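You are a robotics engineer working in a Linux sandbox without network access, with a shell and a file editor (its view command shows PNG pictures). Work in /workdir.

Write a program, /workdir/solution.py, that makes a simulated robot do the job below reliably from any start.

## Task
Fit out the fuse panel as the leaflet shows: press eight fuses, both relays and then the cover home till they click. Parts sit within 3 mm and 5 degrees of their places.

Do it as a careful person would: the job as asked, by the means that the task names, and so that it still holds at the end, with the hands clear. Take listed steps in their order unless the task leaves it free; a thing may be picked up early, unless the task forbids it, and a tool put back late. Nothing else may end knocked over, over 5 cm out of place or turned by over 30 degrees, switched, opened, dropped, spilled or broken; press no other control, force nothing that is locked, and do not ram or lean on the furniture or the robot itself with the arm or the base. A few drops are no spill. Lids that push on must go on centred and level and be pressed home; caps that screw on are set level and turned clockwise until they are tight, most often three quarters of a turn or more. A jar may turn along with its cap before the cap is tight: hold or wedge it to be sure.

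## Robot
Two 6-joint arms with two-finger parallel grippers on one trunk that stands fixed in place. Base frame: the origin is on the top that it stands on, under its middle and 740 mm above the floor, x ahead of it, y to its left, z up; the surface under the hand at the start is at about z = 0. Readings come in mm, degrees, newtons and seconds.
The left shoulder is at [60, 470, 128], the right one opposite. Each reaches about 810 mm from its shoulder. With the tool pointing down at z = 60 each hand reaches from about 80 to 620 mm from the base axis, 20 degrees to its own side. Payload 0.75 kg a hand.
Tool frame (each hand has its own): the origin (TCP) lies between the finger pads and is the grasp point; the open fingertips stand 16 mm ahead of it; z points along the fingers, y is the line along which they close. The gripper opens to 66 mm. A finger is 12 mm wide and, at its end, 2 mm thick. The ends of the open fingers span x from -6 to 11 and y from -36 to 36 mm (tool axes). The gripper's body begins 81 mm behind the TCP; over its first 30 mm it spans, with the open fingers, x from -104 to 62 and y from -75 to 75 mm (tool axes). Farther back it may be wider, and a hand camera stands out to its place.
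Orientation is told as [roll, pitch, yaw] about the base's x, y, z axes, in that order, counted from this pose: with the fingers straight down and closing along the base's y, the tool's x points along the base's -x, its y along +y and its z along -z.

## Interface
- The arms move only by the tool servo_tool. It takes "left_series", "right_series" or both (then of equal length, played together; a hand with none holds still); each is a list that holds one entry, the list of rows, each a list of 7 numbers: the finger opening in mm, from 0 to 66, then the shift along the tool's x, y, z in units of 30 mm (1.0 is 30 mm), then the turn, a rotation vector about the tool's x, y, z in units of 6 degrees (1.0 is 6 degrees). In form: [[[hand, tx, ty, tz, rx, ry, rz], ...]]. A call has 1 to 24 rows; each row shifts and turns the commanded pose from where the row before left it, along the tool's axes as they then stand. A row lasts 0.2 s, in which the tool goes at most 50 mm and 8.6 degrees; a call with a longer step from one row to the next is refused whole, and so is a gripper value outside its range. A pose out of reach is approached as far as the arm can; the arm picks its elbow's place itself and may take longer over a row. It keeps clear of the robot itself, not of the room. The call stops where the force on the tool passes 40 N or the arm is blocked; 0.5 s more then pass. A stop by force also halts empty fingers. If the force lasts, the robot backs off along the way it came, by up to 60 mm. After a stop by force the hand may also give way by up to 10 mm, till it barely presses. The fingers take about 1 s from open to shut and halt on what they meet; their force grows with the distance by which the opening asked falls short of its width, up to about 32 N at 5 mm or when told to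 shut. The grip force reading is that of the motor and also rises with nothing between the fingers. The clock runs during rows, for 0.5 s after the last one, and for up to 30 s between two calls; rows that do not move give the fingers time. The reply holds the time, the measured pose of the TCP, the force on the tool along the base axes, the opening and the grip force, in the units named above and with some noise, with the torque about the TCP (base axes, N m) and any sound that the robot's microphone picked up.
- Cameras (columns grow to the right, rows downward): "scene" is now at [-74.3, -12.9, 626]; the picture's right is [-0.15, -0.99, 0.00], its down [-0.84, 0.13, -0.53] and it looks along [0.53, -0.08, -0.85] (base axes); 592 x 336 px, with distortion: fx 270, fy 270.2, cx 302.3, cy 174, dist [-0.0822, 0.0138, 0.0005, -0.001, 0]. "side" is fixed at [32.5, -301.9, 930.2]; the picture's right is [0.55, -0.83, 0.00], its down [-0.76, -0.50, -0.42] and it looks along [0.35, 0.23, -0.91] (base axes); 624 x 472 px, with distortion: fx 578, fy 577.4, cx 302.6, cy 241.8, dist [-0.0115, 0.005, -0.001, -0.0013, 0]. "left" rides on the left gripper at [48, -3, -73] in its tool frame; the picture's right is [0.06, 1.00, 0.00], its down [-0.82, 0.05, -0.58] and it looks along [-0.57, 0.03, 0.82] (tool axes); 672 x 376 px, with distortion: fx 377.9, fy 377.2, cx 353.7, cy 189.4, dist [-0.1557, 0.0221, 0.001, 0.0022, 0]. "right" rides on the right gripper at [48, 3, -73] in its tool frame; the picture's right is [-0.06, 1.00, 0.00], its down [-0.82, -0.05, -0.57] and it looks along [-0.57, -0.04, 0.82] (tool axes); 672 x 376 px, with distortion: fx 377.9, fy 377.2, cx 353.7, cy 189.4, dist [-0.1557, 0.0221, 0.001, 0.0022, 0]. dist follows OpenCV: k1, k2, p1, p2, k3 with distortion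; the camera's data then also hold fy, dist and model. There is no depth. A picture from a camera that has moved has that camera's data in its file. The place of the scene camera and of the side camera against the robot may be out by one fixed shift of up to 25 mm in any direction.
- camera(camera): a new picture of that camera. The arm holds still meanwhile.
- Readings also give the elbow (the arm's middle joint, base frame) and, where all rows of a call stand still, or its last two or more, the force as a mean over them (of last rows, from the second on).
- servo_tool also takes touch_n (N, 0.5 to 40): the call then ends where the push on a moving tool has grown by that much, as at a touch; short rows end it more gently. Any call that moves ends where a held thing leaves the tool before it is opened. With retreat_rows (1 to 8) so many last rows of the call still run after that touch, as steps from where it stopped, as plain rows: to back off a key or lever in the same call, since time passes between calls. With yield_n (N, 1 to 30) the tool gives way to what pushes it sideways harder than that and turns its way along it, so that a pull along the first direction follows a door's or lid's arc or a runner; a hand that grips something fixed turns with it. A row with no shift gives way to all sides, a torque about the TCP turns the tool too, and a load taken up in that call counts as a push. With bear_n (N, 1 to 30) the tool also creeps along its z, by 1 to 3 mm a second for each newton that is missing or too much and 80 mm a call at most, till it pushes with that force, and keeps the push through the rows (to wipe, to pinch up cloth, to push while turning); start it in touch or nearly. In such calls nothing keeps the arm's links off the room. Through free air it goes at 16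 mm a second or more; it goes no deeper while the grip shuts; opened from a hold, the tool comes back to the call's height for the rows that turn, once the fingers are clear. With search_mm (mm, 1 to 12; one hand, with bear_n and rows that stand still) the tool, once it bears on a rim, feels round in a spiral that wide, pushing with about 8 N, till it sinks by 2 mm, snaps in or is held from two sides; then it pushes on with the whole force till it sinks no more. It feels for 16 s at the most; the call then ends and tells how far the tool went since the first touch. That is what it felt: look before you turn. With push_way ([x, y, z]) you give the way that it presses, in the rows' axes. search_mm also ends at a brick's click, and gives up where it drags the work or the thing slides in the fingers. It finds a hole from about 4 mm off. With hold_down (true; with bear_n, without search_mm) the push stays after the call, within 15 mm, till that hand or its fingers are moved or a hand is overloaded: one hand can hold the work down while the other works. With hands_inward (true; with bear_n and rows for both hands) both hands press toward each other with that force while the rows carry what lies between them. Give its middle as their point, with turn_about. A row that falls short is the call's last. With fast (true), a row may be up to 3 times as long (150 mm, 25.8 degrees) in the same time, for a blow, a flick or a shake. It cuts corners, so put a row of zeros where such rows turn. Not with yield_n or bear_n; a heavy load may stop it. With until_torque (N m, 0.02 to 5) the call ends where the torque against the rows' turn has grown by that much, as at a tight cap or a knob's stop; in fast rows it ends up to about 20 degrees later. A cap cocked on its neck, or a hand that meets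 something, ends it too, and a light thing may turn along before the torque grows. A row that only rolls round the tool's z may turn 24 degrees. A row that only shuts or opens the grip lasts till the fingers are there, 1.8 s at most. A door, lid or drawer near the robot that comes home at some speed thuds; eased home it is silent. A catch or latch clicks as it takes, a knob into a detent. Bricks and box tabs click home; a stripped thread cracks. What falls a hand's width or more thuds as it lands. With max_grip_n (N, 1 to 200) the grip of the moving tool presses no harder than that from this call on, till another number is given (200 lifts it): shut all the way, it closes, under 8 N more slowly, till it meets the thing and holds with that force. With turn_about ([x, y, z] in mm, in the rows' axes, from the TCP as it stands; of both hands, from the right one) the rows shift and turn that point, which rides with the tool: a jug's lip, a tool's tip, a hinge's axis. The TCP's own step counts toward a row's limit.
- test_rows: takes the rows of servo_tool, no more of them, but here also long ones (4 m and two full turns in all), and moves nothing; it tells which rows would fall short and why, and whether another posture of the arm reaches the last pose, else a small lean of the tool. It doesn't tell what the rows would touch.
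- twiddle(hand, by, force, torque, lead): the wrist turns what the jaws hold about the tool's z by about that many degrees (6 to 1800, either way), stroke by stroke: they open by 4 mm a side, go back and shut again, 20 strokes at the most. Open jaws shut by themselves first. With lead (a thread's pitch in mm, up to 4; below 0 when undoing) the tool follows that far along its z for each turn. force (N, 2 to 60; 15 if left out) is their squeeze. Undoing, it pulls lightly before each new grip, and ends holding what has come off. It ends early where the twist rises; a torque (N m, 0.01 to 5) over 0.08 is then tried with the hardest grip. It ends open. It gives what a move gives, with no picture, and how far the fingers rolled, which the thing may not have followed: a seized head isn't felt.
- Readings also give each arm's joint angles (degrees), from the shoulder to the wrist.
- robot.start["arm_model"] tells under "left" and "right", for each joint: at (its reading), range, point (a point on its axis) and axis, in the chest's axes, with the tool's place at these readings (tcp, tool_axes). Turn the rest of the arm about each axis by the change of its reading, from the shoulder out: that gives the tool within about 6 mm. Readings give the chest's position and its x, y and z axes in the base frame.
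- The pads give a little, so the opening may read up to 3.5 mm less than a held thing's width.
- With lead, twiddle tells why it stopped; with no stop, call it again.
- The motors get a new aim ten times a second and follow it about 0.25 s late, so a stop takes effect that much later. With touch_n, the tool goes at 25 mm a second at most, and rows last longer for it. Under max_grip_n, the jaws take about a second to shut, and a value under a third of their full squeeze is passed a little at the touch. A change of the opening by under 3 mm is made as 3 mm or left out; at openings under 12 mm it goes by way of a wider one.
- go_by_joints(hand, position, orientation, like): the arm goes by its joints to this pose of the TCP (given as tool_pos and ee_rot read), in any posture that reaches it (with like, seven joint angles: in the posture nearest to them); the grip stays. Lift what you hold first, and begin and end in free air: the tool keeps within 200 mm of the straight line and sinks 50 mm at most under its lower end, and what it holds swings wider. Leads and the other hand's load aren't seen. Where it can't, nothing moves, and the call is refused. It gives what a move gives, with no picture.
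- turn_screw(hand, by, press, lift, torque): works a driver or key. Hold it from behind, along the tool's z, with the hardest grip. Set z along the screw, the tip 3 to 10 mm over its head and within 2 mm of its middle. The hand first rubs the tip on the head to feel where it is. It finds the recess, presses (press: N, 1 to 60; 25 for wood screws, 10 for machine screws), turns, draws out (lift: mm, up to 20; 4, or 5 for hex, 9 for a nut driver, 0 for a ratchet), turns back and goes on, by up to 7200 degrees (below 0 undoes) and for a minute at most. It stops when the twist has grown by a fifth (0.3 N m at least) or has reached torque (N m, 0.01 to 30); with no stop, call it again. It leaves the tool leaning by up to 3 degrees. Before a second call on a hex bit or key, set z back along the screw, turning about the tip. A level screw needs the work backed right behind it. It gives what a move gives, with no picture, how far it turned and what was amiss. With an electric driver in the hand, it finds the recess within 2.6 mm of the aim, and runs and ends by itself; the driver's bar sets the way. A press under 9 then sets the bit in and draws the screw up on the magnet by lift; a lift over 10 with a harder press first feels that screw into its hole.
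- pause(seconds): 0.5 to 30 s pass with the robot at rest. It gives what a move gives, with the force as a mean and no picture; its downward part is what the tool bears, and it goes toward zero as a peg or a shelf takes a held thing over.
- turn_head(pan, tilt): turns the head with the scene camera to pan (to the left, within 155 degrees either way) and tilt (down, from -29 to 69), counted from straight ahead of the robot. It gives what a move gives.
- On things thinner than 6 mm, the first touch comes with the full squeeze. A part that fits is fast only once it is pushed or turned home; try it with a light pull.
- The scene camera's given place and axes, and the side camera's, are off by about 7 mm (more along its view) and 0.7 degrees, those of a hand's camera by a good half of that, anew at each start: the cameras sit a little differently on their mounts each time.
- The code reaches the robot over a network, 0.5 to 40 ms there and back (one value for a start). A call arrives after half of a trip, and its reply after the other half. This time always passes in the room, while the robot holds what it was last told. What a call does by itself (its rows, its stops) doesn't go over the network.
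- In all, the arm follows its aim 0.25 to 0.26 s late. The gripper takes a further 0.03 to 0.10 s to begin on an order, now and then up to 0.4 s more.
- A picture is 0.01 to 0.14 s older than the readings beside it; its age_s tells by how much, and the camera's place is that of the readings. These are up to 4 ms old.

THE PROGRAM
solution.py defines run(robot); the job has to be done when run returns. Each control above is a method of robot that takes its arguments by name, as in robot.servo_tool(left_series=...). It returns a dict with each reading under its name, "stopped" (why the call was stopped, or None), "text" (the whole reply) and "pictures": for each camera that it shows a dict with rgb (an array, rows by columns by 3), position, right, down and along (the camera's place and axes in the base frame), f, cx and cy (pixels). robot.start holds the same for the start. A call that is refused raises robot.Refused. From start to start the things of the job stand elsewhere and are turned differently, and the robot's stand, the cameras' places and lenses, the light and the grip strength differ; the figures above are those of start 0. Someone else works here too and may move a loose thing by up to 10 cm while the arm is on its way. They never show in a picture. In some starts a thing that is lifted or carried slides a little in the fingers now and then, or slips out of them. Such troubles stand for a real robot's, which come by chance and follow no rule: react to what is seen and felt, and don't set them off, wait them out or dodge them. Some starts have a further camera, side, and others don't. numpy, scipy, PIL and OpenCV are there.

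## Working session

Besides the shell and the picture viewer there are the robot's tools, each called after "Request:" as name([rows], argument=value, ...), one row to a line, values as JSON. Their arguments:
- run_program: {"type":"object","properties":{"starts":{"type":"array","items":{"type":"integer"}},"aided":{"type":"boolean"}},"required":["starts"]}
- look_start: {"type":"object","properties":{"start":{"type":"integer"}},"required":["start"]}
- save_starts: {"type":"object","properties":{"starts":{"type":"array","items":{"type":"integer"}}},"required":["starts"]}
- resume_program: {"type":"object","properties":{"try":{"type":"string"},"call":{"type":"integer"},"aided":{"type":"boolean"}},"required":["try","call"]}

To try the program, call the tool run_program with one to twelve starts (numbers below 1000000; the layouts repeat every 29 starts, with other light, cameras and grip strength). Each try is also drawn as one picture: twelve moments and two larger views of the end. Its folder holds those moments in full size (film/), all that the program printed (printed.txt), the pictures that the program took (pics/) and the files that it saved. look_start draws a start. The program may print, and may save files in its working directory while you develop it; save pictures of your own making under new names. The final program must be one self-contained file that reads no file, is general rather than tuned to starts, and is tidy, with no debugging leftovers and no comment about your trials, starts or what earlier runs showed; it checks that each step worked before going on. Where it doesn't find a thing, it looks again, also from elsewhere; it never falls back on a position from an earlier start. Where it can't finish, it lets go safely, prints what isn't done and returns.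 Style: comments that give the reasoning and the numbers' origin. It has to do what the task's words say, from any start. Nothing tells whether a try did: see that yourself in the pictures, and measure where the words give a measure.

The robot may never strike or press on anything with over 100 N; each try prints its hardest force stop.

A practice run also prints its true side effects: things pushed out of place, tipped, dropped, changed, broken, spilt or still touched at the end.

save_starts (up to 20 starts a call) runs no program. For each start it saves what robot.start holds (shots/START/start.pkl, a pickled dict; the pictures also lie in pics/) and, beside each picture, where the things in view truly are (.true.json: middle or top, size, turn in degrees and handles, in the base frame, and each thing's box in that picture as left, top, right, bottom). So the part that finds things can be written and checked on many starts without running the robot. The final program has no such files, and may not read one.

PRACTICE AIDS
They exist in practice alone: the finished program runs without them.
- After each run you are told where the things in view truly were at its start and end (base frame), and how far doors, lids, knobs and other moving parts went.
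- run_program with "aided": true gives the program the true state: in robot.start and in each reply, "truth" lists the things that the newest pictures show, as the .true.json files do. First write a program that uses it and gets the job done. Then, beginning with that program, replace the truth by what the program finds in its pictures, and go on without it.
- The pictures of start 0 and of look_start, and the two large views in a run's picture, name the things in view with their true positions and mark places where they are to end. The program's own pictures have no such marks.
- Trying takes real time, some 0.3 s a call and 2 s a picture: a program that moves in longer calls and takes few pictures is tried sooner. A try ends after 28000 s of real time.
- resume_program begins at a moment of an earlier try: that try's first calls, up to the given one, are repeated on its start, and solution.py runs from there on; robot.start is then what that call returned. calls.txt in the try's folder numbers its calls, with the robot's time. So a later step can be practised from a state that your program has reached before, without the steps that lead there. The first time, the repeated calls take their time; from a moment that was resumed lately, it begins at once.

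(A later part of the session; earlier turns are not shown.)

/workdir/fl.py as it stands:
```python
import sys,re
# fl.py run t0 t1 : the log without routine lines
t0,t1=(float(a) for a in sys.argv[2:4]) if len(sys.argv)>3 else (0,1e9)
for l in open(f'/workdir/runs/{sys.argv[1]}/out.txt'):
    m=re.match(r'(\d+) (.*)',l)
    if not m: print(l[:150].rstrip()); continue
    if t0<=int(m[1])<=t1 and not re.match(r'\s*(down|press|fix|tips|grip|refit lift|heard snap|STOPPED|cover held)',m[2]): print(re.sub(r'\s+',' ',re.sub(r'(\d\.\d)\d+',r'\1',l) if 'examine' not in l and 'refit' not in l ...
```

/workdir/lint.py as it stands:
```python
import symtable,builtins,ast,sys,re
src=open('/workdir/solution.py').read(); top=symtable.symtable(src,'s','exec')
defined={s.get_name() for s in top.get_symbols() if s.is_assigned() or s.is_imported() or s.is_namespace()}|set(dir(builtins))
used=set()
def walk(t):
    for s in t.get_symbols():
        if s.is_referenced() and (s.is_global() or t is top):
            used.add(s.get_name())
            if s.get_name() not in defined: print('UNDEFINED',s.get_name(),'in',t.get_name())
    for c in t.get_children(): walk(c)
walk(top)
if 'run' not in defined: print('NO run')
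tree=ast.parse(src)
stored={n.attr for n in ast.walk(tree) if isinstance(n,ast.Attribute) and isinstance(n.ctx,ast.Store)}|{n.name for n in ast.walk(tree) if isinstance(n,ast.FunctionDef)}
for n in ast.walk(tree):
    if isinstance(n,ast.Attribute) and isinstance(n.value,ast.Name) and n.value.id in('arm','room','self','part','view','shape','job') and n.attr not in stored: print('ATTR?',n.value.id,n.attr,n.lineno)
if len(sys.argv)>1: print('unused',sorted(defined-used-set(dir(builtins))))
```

Request:
run_program(starts=[22,6,3], aided=true)

```text
start 22: the program ran to its end; ended at 1661 s after 1198 calls; force stops 0; side effects: none; picture: runs/022_start22/film.png
truly, at the start (base frame, mm): red blade fuse middle [227.0, -57.0, 3.0], turned 23.0 degrees; blue blade fuse middle [455.0, -72.0, 3.0], turned 18.0 degrees; orange blade fuse middle [439.0, 152.0, 3.0], turned 135.0 degrees; green blade fuse middle [487.0, -113.0, 3.0], turned -45.0 degrees; brown blade fuse middle [493.0, 4.0, 3.0], turned -176.0 degrees; yellow blade fuse middle [465.0, -155.0, 3.0], turned 99.0 degrees; red blade fuse middle [359.0, -338.0, 3.0], turned 78.0 degrees; blue blade fuse middle [504.0, -172.0, 3.0], turned 90.0 degrees; relay middle [409.0, -412.0, 8.0], turned 52.0 degrees; relay middle [211.0, -109.0, 8.0], turned 58.0 degrees; clear panel cover middle [199.0, 91.0, 28.0], turned -79.0 degrees; purple blade fuse middle [335.0, -239.0, 18.0], turned -90.0 degrees; fuse holder middle [355.0, -260.0, 9.0], turned -90.0 degrees; white blade fuse middle [263.0, -281.0, 18.0], turned -90.0 degrees; small pumpkin roll middle [265.0, -520.0, 37.0], turned -90.0 degrees; brass crank nut middle [410.0, 290.0, 16.0], turned -90.0 degrees
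truly, at the end (base frame, mm): red blade fuse middle [227.0, -57.0, 3.0], turned 23.0 degrees; blue blade fuse middle [455.0, -72.0, 3.0], turned 18.0 degrees; orange blade fuse middle [439.0, 152.0, 3.0], turned 135.0 degrees; green blade fuse middle [385.0, -87.0, 41.0], turned 90.0 degrees; brown blade fuse middle [338.0, 12.0, 40.0], turned 90.0 degrees; yellow blade fuse middle [465.0, -155.0, 3.0], turned 99.0 degrees; red blade fuse middle [359.0, -338.0, 3.0], turned 78.0 degrees; blue blade fuse middle [338.0, -87.0, 40.0], turned 90.0 degrees; relay middle [385.0, -128.0, 48.0], turned 90.0 degrees; relay middle [338.0, -128.0, 47.0], turned -90.0 degrees; clear panel cover middle [355.0, -60.0, 58.0], turned 90.0 degrees; food mill bowl middle [377.0, 566.0, 66.0], turned -90.0 degrees; small pumpkin roll middle [265.0, -520.0, 37.0], turned -90.0 degrees; sugared slate board middle [265.0, -520.0, 4.0], turned -90.0 degrees; mill paddle middle [325.0, 325.0, 62.0], turned -90.0 degrees; bearing sleeve middle [410.0, 360.0, 32.0], turned -90.0 degrees
Setback: test drop
Setback: test drop
Setback: test drop
Setback: the part is no longer there
Setback: test drop
Setback: test drop
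Setback: test drop
Setback: the part is not where it was left
Setback: test drop
Setback: the part is not where it was left

start 6: the program ran to its end; ended at 2900 s after 2081 calls; force stops 0; side effects: none; picture: runs/022_start6/film.png
truly, at the start (base frame, mm): red blade fuse middle [460.0, -105.0, 3.0], turned 139.0 degrees; blue blade fuse middle [350.0, -305.0, 3.0], turned -170.0 degrees; orange blade fuse middle [433.0, -301.0, 3.0], turned -18.0 degrees; green blade fuse middle [389.0, -322.0, 3.0], turned -24.0 degrees; brown blade fuse middle [199.0, -189.0, 3.0], turned 135.0 degrees; yellow blade fuse middle [511.0, -230.0, 3.0], turned 105.0 degrees; red blade fuse middle [231.0, 32.0, 3.0], turned 83.0 degrees; blue blade fuse middle [451.0, 14.0, 3.0], turned 2.0 degrees; relay middle [549.0, -335.0, 8.0], turned -127.0 degrees; relay middle [169.0, -66.0, 8.0], turned 101.0 degrees; clear panel cover middle [375.0, 190.0, 28.0], turned -6.0 degrees; purple blade fuse middle [335.0, -189.0, 18.0], turned -90.0 degrees; white blade fuse middle [263.0, -231.0, 18.0], turned -90.0 degrees; fuse holder middle [355.0, -210.0, 9.0], turned -90.0 degrees; leaflet middle [628.0, 15.0, 133.0], turned -92.0 degrees; small pumpkin roll middle [265.0, -470.0, 37.0], turned -90.0 degrees
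truly, at the end (base frame, mm): red blade fuse middle [460.0, -105.0, 3.0], turned 139.0 degrees; blue blade fuse middle [350.0, -305.0, 3.0], turned -170.0 degrees; orange blade fuse middle [433.0, -301.0, 3.0], turned -18.0 degrees; green blade fuse middle [385.0, -37.0, 41.0], turned -90.0 degrees; brown blade fuse middle [338.0, 62.0, 40.0], turned 90.0 degrees; yellow blade fuse middle [511.0, -230.0, 3.0], turned 105.0 degrees; red blade fuse middle [231.0, 32.0, 3.0], turned 83.0 degrees; blue blade fuse middle [338.0, -37.0, 40.0], turned 90.0 degrees; relay middle [385.0, -79.0, 47.0], turned -90.0 degrees; relay middle [357.0, -95.0, 48.0], turned 68.0 degrees; clear panel cover middle [375.0, 190.0, 28.0], turned -6.0 degrees; small pumpkin roll middle [265.0, -470.0, 37.0], turned -90.0 degrees; mill paddle middle [325.0, 375.0, 62.0], turned -90.0 degrees; food mill bowl middle [377.0, 615.0, 66.0], turned -90.0 degrees; sugared slate board middle [265.0, -470.0, 4.0], turned -90.0 degrees; bearing sleeve middle [410.0, 410.0, 32.0], turned -90.0 degrees
Setback: test drop
Setback: the part has slid in the fingers
Setback: test drop
Setback: test drop
Setback: test drop
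Setback: test drop
Setback: test drop
Setback: no relay is to be seen
Setback: no relay is to be seen
Setback: no relay is to be seen
Setback: no relay is to be seen
Setback: no relay is to be seen
Setback: no relay is to be seen
Not done: relay at -17, -68 mm from the panel's middle; the cover

start 3: the program ran to its end; ended at 3166 s after 2238 calls; force stops 0; side effects: none; picture: runs/022_start3/film.png
truly, at the start (base frame, mm): red blade fuse middle [498.0, -288.0, 3.0], turned -120.0 degrees; blue blade fuse middle [186.0, 55.0, 3.0], turned -33.0 degrees; orange blade fuse middle [486.0, 6.0, 3.0], turned -47.0 degrees; green blade fuse middle [404.0, -321.0, 3.0], turned -149.0 degrees; brown blade fuse middle [193.0, -114.0, 3.0], turned -5.0 degrees; yellow blade fuse middle [438.0, -18.0, 3.0], turned 85.0 degrees; red blade fuse middle [253.0, -136.0, 3.0], turned 139.0 degrees; blue blade fuse middle [182.0, -258.0, 3.0], turned -46.0 degrees; relay middle [446.0, -311.0, 8.0], turned 177.0 degrees; relay middle [500.0, -81.0, 8.0], turned -98.0 degrees; clear panel cover middle [364.0, 185.0, 28.0], turned 175.0 degrees; purple blade fuse middle [335.0, -189.0, 18.0], turned -90.0 degrees; white blade fuse middle [263.0, -231.0, 18.0], turned -90.0 degrees; fuse holder middle [355.0, -210.0, 9.0], turned -90.0 degrees; small pumpkin roll middle [265.0, -470.0, 37.0], turned -90.0 degrees; sugared slate board middle [265.0, -470.0, 4.0], turned -90.0 degrees
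truly, at the end (base frame, mm): red blade fuse middle [498.0, -288.0, 3.0], turned -120.0 degrees; blue blade fuse middle [186.0, 55.0, 3.0], turned -33.0 degrees; orange blade fuse middle [486.0, 6.0, 3.0], turned -47.0 degrees; green blade fuse middle [385.0, -37.0, 40.0], turned 90.0 degrees; brown blade fuse middle [338.0, 62.0, 41.0], turned 90.0 degrees; yellow blade fuse middle [438.0, -18.0, 3.0], turned 85.0 degrees; red blade fuse middle [253.0, -136.0, 3.0], turned 139.0 degrees; blue blade fuse middle [338.0, -37.0, 40.0], turned 90.0 degrees; relay middle [385.0, -78.0, 47.0], turned 90.0 degrees; relay middle [306.0, -41.0, 48.0], turned -10.0 degrees; clear panel cover middle [364.0, 185.0, 28.0], turned 175.0 degrees; small pumpkin roll middle [265.0, -470.0, 37.0], turned -90.0 degrees; mill paddle middle [325.0, 375.0, 62.0], turned -90.0 degrees; food mill bowl middle [377.0, 615.0, 66.0], turned -90.0 degrees; sugared slate board middle [265.0, -470.0, 4.0], turned -90.0 degrees; bearing sleeve middle [410.0, 410.0, 32.0], turned -90.0 degrees
Setback: test drop
Setback: test drop
Setback: test drop
Setback: test drop
Setback: test drop
Setback: no relay is to be seen
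Setback: no relay is to be seen
Setback: no relay is to be seen
Setback: no relay is to be seen
Setback: no relay is to be seen
Setback: no relay is to be seen
Setback: no relay is to be seen
Not done: relay at -17, -68 mm from the panel's middle; the cover
```

```bash
cd /workdir; ls; cat build.sh; wc -l src/*.py; python3 fl.py 022_start6 0 10000 | tail -80
```

```text
__pycache__
ba2.py
ba7.py
bad.py
bak
build.sh
dev.py
dg.py
e1.py
e2.py
ed.py
fitdims.py
fl.py
kin.py
lint.py
mkins.py
mkw.py
mont.py
mv.py
old
pics
runs
seqs.py
shots
show.py
solution.py
src
start0
t.py
t2.py
t_loc.py
t_plan.py
t_sur.py
truth.py
v
vis0.py
words.py
#!/bin/bash
cd /workdir; cat src/[a-v]_*.py $(for f in "$@"; do echo src/$f; done) > solution.py; python3 -m py_compile solution.py
python3 lint.py
    87 src/a_geom.py
    61 src/b_view.py
   103 src/c_panel.py
    52 src/d_chain.py
   233 src/e_arm.py
    77 src/f_outline.py
   175 src/g_room.py
   172 src/h_plan.py
    44 src/i_ready.py
    97 src/j_parts.py
    91 src/k_locate.py
    72 src/l_fixtures.py
   139 src/m_survey.py
    78 src/n_choose.py
    76 src/n_fallen.py
   267 src/o_handle.py
    77 src/p_cover.py
   193 src/q_job.py
    23 src/x_drop.py
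    36 src/x_exp.py
    40 src/x_log.py
     4 src/x_m1.py
     4 src/x_m2.py
  2201 total
1240 head 1.0 [-0.02 -0.02] 
1249 head 1.0 [3.32 -0.52] 
1249 RESULT relay 30.0 -68 
1249 fetch relay [-174.5 94.5 7.5 ] left gap 34.0 lean 0 -> [-150. -30. 3.] 
1269 refit pick [0.98] [1.18 1.22 1. 0.42 0.27 2.65] 
1273 sunk [-0.2 0.3 -0.9] [-1.1 2.6 0.8] 
1274 gap 21.3 
1290 examine relay 1 True [-151.17 -29.26 7.5 ] [0. 0. 1.] 0.71 0.15 
1290 take relay [-151.1 -29.2 7.5 ] right 45 
1306 refit take [0.99 1. ] [0.22 0.35 -0.34 -0.27 -0.69 -0.12] 
1311 sunk [-0.3 0.1 -0.7] [3.7 4.5 -4.5] 
1312 gap 21.3 
1320 DROP ('relay', -17.0, -68.0) [-37.7 -62.8 98.4] 
1323 SETBACK test drop 
1332 head 0.27 [-0.73 3.21] 
1340 search [-38.2 -67.0 96.7] 130 3 
1344 examine relay 1 True [-141.3 -73.72 7.5 ] [0. 0. 1.] 0.6 0.44 
1349 examine relay 2 True [-141.37 -73.99 7.5 ] [0. 0. 1.] 0.68 0.61 
1349 fetch relay [-141.3 -73.9 7.5 ] right gap 34.0 lean 0 -> [-150. -30. 3.] 
1361 refit pick [0.94] [0.51 0.02 1.44 -0.05 -0.71 0.03] 
1365 sunk [0.1 -0.1 -0.1 ] [-2.7 -5.7 1.4] 
1366 gap 21.3 
1375 examine relay 1 True [-150.59 -30.84 7.5 ] [0. 0. 1.] 0.64 0.1 
1383 examine relay 2 True [-150.52 -30.79 7.5 ] [0. 0. 1.] 0.64 0.25 
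1383 take relay [-150.5 -30.7 7.5 ] right 45 
1391 refit take [0.99 1. ] [-0.06 -0.63 -0.74 -0.25 -0.69 -0.24] 
1394 sunk [0.1 0.0 -0.5] [-3.9 -4.1 2.1] 
1395 gap 21.3 
1402 DROP ('relay', -17.0, -68.0) [-23.0 -56.2 116.2] 
1405 SETBACK test drop 
1414 head 0.38 [-0.69 -3.38] 
1422 search [-23.9 -58.5 112.5] 130 3 
1451 lump 0.5 [30.1 -49.5 49. ] 
1461 examine relay 1 False [24.91 -44.85 47.5 ] [0. 0. 1.] 0.36 0.28 
1464 examine relay 2 False [25.6 -44.65 47.5 ] [0. 0. 1.] 0.34 -0.52 
1468 examine relay 3 False [25.44 -44.32 47.5 ] [0. 0. 1.] 0.33 -0.21 
1538 search [0. 0. 0.] 900 17 
1653 search [0. 0. 0.] 900 25 
1653 SETBACK no relay is to be seen 
1671 search [-23.9 -58.5 112.5] 130 3 
1699 lump 0.5 [30.1 -49.5 49. ] 
1709 examine relay 1 False [25.53 -44.86 47.5 ] [0. 0. 1.] 0.36 0.2 
1712 examine relay 2 False [25.58 -45.03 47.5 ] [0. 0. 1.] 0.33 0.35 
1716 examine relay 3 False [29.03 -47.11 47.5 ] [0. 0. 1.] 0.33 -0.11 
1786 search [0. 0. 0.] 900 17 
1900 search [0. 0. 0.] 900 25 
1900 SETBACK no relay is to be seen 
1918 search [-23.9 -58.5 112.5] 130 3 
1946 lump 0.5 [30.1 -49.5 49. ] 
1956 examine relay 1 False [24.2 -44.73 47.5 ] [0. 0. 1.] 0.37 0.12 
1959 examine relay 2 False [25.21 -45.21 53.29] [0. -0.79 0.62] 0.35 -0.02 
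1963 examine relay 3 False [24.64 -44.24 47.5 ] [0. 0. 1.] 0.31 -0.01 
2032 search [0. 0. 0.] 900 17 
2147 search [0. 0. 0.] 900 25 
2147 SETBACK no relay is to be seen 
2165 search [-23.9 -58.5 112.5] 130 3 
2193 lump 0.5 [30.1 -49.5 49. ] 
2203 examine relay 1 False [23.2 -46.37 47.5 ] [0. 0. 1.] 0.33 -0.41 
2206 examine relay 2 False [25.1 -44.47 47.5 ] [0. 0. 1.] 0.3 0.43 
2210 examine relay 3 False [25.02 -47.16 47.5 ] [0. 0. 1.] 0.34 -0.01 
2280 search [0. 0. 0.] 900 17 
2395 search [0. 0. 0.] 900 25 
2395 SETBACK no relay is to be seen 
2413 search [-23.9 -58.5 112.5] 130 3 
2441 lump 0.5 [30.1 -49.5 49. ] 
2452 examine relay 1 False [24.27 -44.78 47.5 ] [0. 0. 1.] 0.34 -0.01 
2455 examine relay 2 False [24.58 -45.21 50.24] [0. -0.28 0.96] 0.36 0.19 
2459 examine relay 3 False [24.73 -44.56 47.5 ] [0. 0. 1.] 0.33 0.04 
2529 search [0. 0. 0.] 900 17 
2644 search [0. 0. 0.] 900 25 
2644 SETBACK no relay is to be seen 
2662 search [-23.9 -58.5 112.5] 130 3 
2690 lump 0.5 [30.1 -49.5 49. ] 
2700 examine relay 1 False [28.2 -42.54 47.5 ] [0. 0. 1.] 0.4 -0.01 
2703 examine relay 2 False [23.53 -45.89 47.5 ] [0. 0. 1.] 0.32 -0.1 
2707 examine relay 3 False [27.19 -42.28 47.5 ] [0. 0. 1.] 0.35 -0.18 
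2777 search [0. 0. 0.] 900 17 
2892 search [0. 0. 0.] 900 25 
2892 SETBACK no relay is to be seen 
2900 END cpu 248 
```

```bash
cd /workdir; cat src/n_fallen.py src/q_job.py
```

```text
# ---------------------------------------------------------------- dark things that have fallen on the dark panel

def views_from_round(arms, room, target):
    """Five pictures of a point from 17 degrees over the level, from sides as unlike as may be."""
    options = [(arm, hand) for arm in arms for hand in vantages(arm, room, target, 280, (-38,))
               if not hidden((hand @ inv(arm.tips))[:3, 3], target[None], room.surroundings())[0]]
    if len(options) < 5:
        return []
    ways = np.array([(hand @ inv(arm.tips))[:3, 2] for arm, hand in options])
    chosen, views = [0], []
    while len(chosen) < 5:
        chosen.append((ways @ ways[chosen].T).max(1).argmin())
    for arm, hand in (options[k] for k in sorted(chosen)):
        park_others(arms, arm, room)
        views.append(look_from(arm, room, hand))
    return views


def cells_round(point, heights):
    """A lattice, 3 mm apart, as far round a point as a falling thing bounces."""
    return np.stack([grid((-120, 120), (-120, 120), 3, z) for z in np.arange(*heights, 3)]) + point * vec(1, 1, 0)


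def room_round(cells, blocks):
    return np.reshape([distances(layer.reshape(-1, 3), blocks) for layer in cells], cells.shape[:3])


def darkest_lump(views, cells, allowed, level):
    """The lump of allowed cells that is most surely darker than `level` (the table is 1) from every side."""
    sheet = np.vstack(cells)
    dark = sum(view.sample(np.clip(2.5 - 2 * view.tone.mean(2) / level, 0, 1) * view.clear, sheet) for view in views)
    seen = sum(view.sample(view.clear, sheet) for view in views)
    score = ndimage.gaussian_filter((dark / (seen + 1)).reshape(allowed.shape) * allowed, 1)
    labels, _ = ndimage.label(score >= 0.85 * score.max())
    dbg('  lump', score.max(), cells.reshape(-1, 3)[score.argmax()])  #D
    return cells[labels == labels.flat[score.argmax()]]


def find_fallen_cover(arms, room, point):
    """The pose of a cover near that point, which may lie askew on other things; None if it is not there.

    From above its handle is as dark as the panel. But nothing else that high up is dark from every side.
    """
    TAG[0] = 'fallen'  #D
    views = views_from_round(arms, room, vec(*point[:2], 75))
    if not views:
        return None
    cells = cells_round(point, (30, 125))
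    bar = darkest_lump(views, cells, room_round(cells, room.tops() + room.surroundings()) > 26, 0.53)  # over the relays
    along = np.linalg.eigh(np.cov(bar[:, :2].T, bias=True))[1][:, 1]
    rough = flat_pose(*bar.mean(0)[:2], np.arctan2(along[1], along[0]), bar.mean(0)[2])
    middle = np.mean(COVER_HANDLE, axis=1)
    layers = [(view, darkness(view), 0.05, [corners_of(COVER_HANDLE) - middle]) for view in views]
    found, shares = fit_outline(layers, rough, np.repeat((5, 15 * DEG), 3), (10, 7, 4, 3, 3))
    dbg('  fallen', len(bar), rough[:3, 3], found[:3, 3], Rotation.from_matrix(found[:3, :3]).as_euler('xyz', degrees=True), np.round(shares, 2))  #D
    found = found @ pose(place=-middle)
    for l in [l for l in LOG if l['kind'] == 'pic'][-len(views):]: l['cover'] = found  #D
    if np.mean(shares) < 0.3:
        return None
    on_table = found[2, 3] < 4 and found[2, 2] > np.cos(5 * DEG)
    return flat_pose(*found[:2, 3], yaw_of(found)) if on_table else found


def find_fallen_relay(arms, room, point):
    """A relay on the plate or on the holder near that point, found by its black sides; None if there is none."""
    TAG[0] = 'fallen'  #D
    cells = cells_round(point, (22, 70))
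    over = [(p, (x, y, (z[1] + 4, z[1] + 25))) for p, (x, y, z) in room.tops()[2:]]
    allowed = (room_round(cells, over) < 2) & (room_round(cells, room.props()) > 4)
    views = views_from_round(arms, room, cells[allowed].mean(0)) if allowed.any() else []
    if not views:
        return None
    middle = darkest_lump(views, cells, allowed, 0.27).mean(0)
    return examine(arms, room, "relay", middle, room.top_under(middle * vec(0.9, 0.95, 1)))


# ---------------------------------------------------------------- the job

TRIES = 8  # for each step


class Job:
    def __init__(self, robot):
        self.robot = robot
        self.room = Room(self.find_panel())
        self.arms = [Arm(robot, side, self.room) for side in ("right", "left")]
        self.inserting = False

    def find_panel(self):
        picture = self.robot.start["pictures"]["scene"]
        for pan, tilt in ((0, 58), (-25, 52), (25, 52), (0, 45)):
            score, panel, _ = match_panel(View(picture), (150, 550), (-350, 350), np.arange(-30, 31, 3) * DEG)
            if score > 0.6:
                return panel
            self.robot.turn_head(pan=pan, tilt=tilt)
            picture = self.robot.camera(camera="scene")["pictures"]["scene"]
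        raise Setback("the panel was not found")

    def get_ready(self, arm):
        TAG[0] = 'cal'  #D
        park_others(self.arms, arm, self.room)
        calibrate(arm, self.room)

    def measure_leaflet(self):
        room, views = self.room, []
        TAG[0] = 'leaflet'  #D
        for _ in range(2):
            view = close_look(self.arms, room, apply(room.leaflet, DRAWING).mean(0) + 30 * X, 300, views)
            views += [view] if view else []
            found = view and find_leaflet(views, room.leaflet)
            dbg('leaflet', None if found is None else (found[:2, 3], yaw_of(found) / DEG))  #D
            if found is not None:
                room.leaflet = found
                break

    def find(self, name):
        """Look for what is lacking of that name: where it was last, then everywhere. One has to turn up."""
        arms, room, place = self.arms, self.room, self.room.last_seen.get(name)
        if place is not None and name == "cover":
            room.cover = find_fallen_cover(arms, room, place)
        TAG[0] = 'search'  #D
        if place is not None and room.lacks(name):  # it may have been moved by 10 cm
            search(arms, room, place, 130, 260)
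        if place is not None and room.lacks(name) and name == "relay":
            room.parts += filter(None, [find_fallen_relay(arms, room, place)])
        TAG[0] = 'search'  #D
        for distance in (300, 240):
            if room.lacks(name) or room.holder is None:
                search(arms, room, np.zeros(3), 900, distance)
        if not room.lacks(name):
            room.last_seen.pop(name, None)
        elif not room.loose(name):
            raise Setback(f"no {name} is to be seen")

    def make_safe(self):
        """After a setback: lift the hands clear, and put down what they still hold."""
        room = self.room
        TAG[0] = 'safe'  #D
        for arm in self.arms:
            arm.trim = np.eye(4)
            if arm.held is not None:
                arm.rest(1, 0)
            if arm.held is not None and arm.gap < 1.5:
                room.lose(arm.held, arm.hand[:3, 3], "dropped")
                arm.held, arm.load = None, np.zeros((0, 3))
            if arm.held is None:
                arm.rest(1, max(arm.gap + 6, arm.gap_aim))
            arm.play(raised(arm, arm.hand_at(arm.aim), min(arm.hand[2, 3] + 50, TRAVEL_HEIGHT + 30))[1:])
            arm.resume()
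            if arm.held is COVER:
                places = (place for place in cover_places(room) if room.allows(arm, place @ inv(arm.in_hand), COVER_GAP, COVER))
                set_cover_down(arm, room, first_of(places, "no room to put the cover down"))
            elif arm.held is not None:
                part, gap = arm.held, opening(arm.gap, 5)
                puts = (laid_down(part.shape, arm.hand, arm.hand @ arm.in_hand, lying) for lying in open_places(room, part))
                put = first_of((put for put in puts if room.allows(arm, put, gap, part)), "no room to put the part down")
                lay_down(self.arms, arm, room, put, gap)

    def move_one(self, parts, ways):
        """Lay one of the parts ready; failing that, carry or drag it into the open. Returns which."""
        room = self.room
        goals = [(part, stagings(arm, room, part, grip), True) for arm, grip in ways for part in parts]
        goals += [(part, islice(open_places(room, part), 0, None, 7), flat) for flat in (True, False) for part in parts]
        for part, places, flat in goals:
            plan = plan_fetch(nearest_first(self.arms, part.middle), room, part, list(islice(places, 60)), flat)
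            if plan:
                dbg('fetch', part.name, part.middle, plan[0].side, 'gap', round(plan[2], 1), 'lean', round(np.arcsin(plan[1][2, 0]) / DEG), '->', plan[3][:3, 3])  #D
                fetch(self.arms, room, part, *plan)
                return part
        for part in parts:
            plan = plan_drag(nearest_first(self.arms, part.middle), room, part)
            if plan:
                dbg('DRAG', part.name, part.middle, plan[0].side, plan[1][:3, 2], plan[2])  #D
                drag(self.arms, room, part, *plan)
                return part
        raise Setback("no way to pick the part up")

    def bring(self, name, ways):
        """Fetch a part of that name till one lies ready for one of the ways to take it: (part, arm, grip)."""
        room, moved = self.room, None
        for count in range(5):
            # One that has fallen on the plate is in the way, so it goes first.
            parts = [part for part in room.loose(name) if part.middle[2] > PLATE_TOP] or room.loose(name)
            for part, (arm, grip) in product(parts, ways):
                if lies_ready(arm, room, part, grip):
                    return part, arm, grip
            if count > 1:  # the first move may only have freed it, or toppled it any way round
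                room.awkward.append(moved.middle)
            moved = self.move_one(parts, ways)
        raise Setback("the part does not come to lie as it should")

    def fill(self, name, x, y):
        room, seat = self.room, seat_of(shape_of(name), x, y)
        # A part that was lost while it went in may have stayed standing in the socket.
        lost_there, self.inserting = self.inserting and name in room.last_seen, False
        if lost_there and stands_in(self.arms, room, name, seat):
            del room.last_seen[name]
            room.parts.append(Part(name, seat))
            poke(self.arms, room, room.parts[-1])
            dbg('RESULT poked', name, x, y)  #D
            return
        self.find(name)
        part, arm, grip = self.bring(name, fittings(self.arms, shape_of(name), seat))
        dbg('take', name, part.middle, arm.side, round(np.arcsin(-grip[2, 0]) / DEG))  #D
        park_others(self.arms, arm, room)
        take(arm, room, part, grip)
        self.inserting = True
        insert(arm, room, part, seat)
        self.inserting = False
        dbg('RESULT', name, x, y)  #D

    def close(self):
        room, arms = self.room, self.arms[::-1]
        self.find("cover")
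        plan = plan_cover(arms, room, room.cover, COVER_SEATS)
        if plan is None:  # no one grip serves both here and on the panel: go by way of another place
            places = (place for place in cover_places(room) if plan_cover(arms, room, place, COVER_SEATS))
            plans = (plan_cover(arms, room, room.cover, [place]) for place in places)
            arm, grip, place = first_of(filter(None, plans), "no way to pick the cover up")
            take_cover(arms, arm, room, grip)
            set_cover_down(arm, room, place)
            plan = plan_cover(arms, room, room.cover, COVER_SEATS)
        arm, grip, seat = plan
        dbg('cover', arm.side, round(np.arcsin(grip[2, 0]) / DEG))  #D
        take_cover(arms, arm, room, grip)
        fit_on(arm, room, seat)
        dbg('RESULT cover'); arm.look()  #D

    def withdraw(self):
        for arm in self.arms:
            park(arm, self.room)

    def persist(self, step, *args):
        """Try a step till it has worked, making the arms safe after each setback. Returns whether it has."""
        for attempt in range(TRIES):
            try:
                if attempt:
                    self.make_safe()
                step(*args)
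                return True
            except (Setback, self.robot.Refused) as setback:
                print("Setback:", setback)
                dbg('SETBACK', setback)  #D
        return False


def first_of(options, why):
    for option in options:
        return option
    raise Setback(why)


def run(robot):
    try:
        job = Job(robot)
    except Setback as setback:
        print("Nothing is done:", setback)
        return
    steps = [(f"getting the {arm.side} arm ready", job.get_ready, arm) for arm in reversed(job.arms)]
    steps.append(("measuring the leaflet", job.measure_leaflet))
    steps += [(f"{name} at {x:.0f}, {y:.0f} mm from the panel's middle", job.fill, name, x, y) for name, x, y in SOCKETS]
    steps.append(("the cover", job.close))
    while steps and job.persist(*steps[0][1:]):
        steps.pop(0)
    if steps:
        job.persist(job.make_safe)
        print("Not done:", "; ".join(step[0] for step in steps))
    job.persist(job.withdraw)
```

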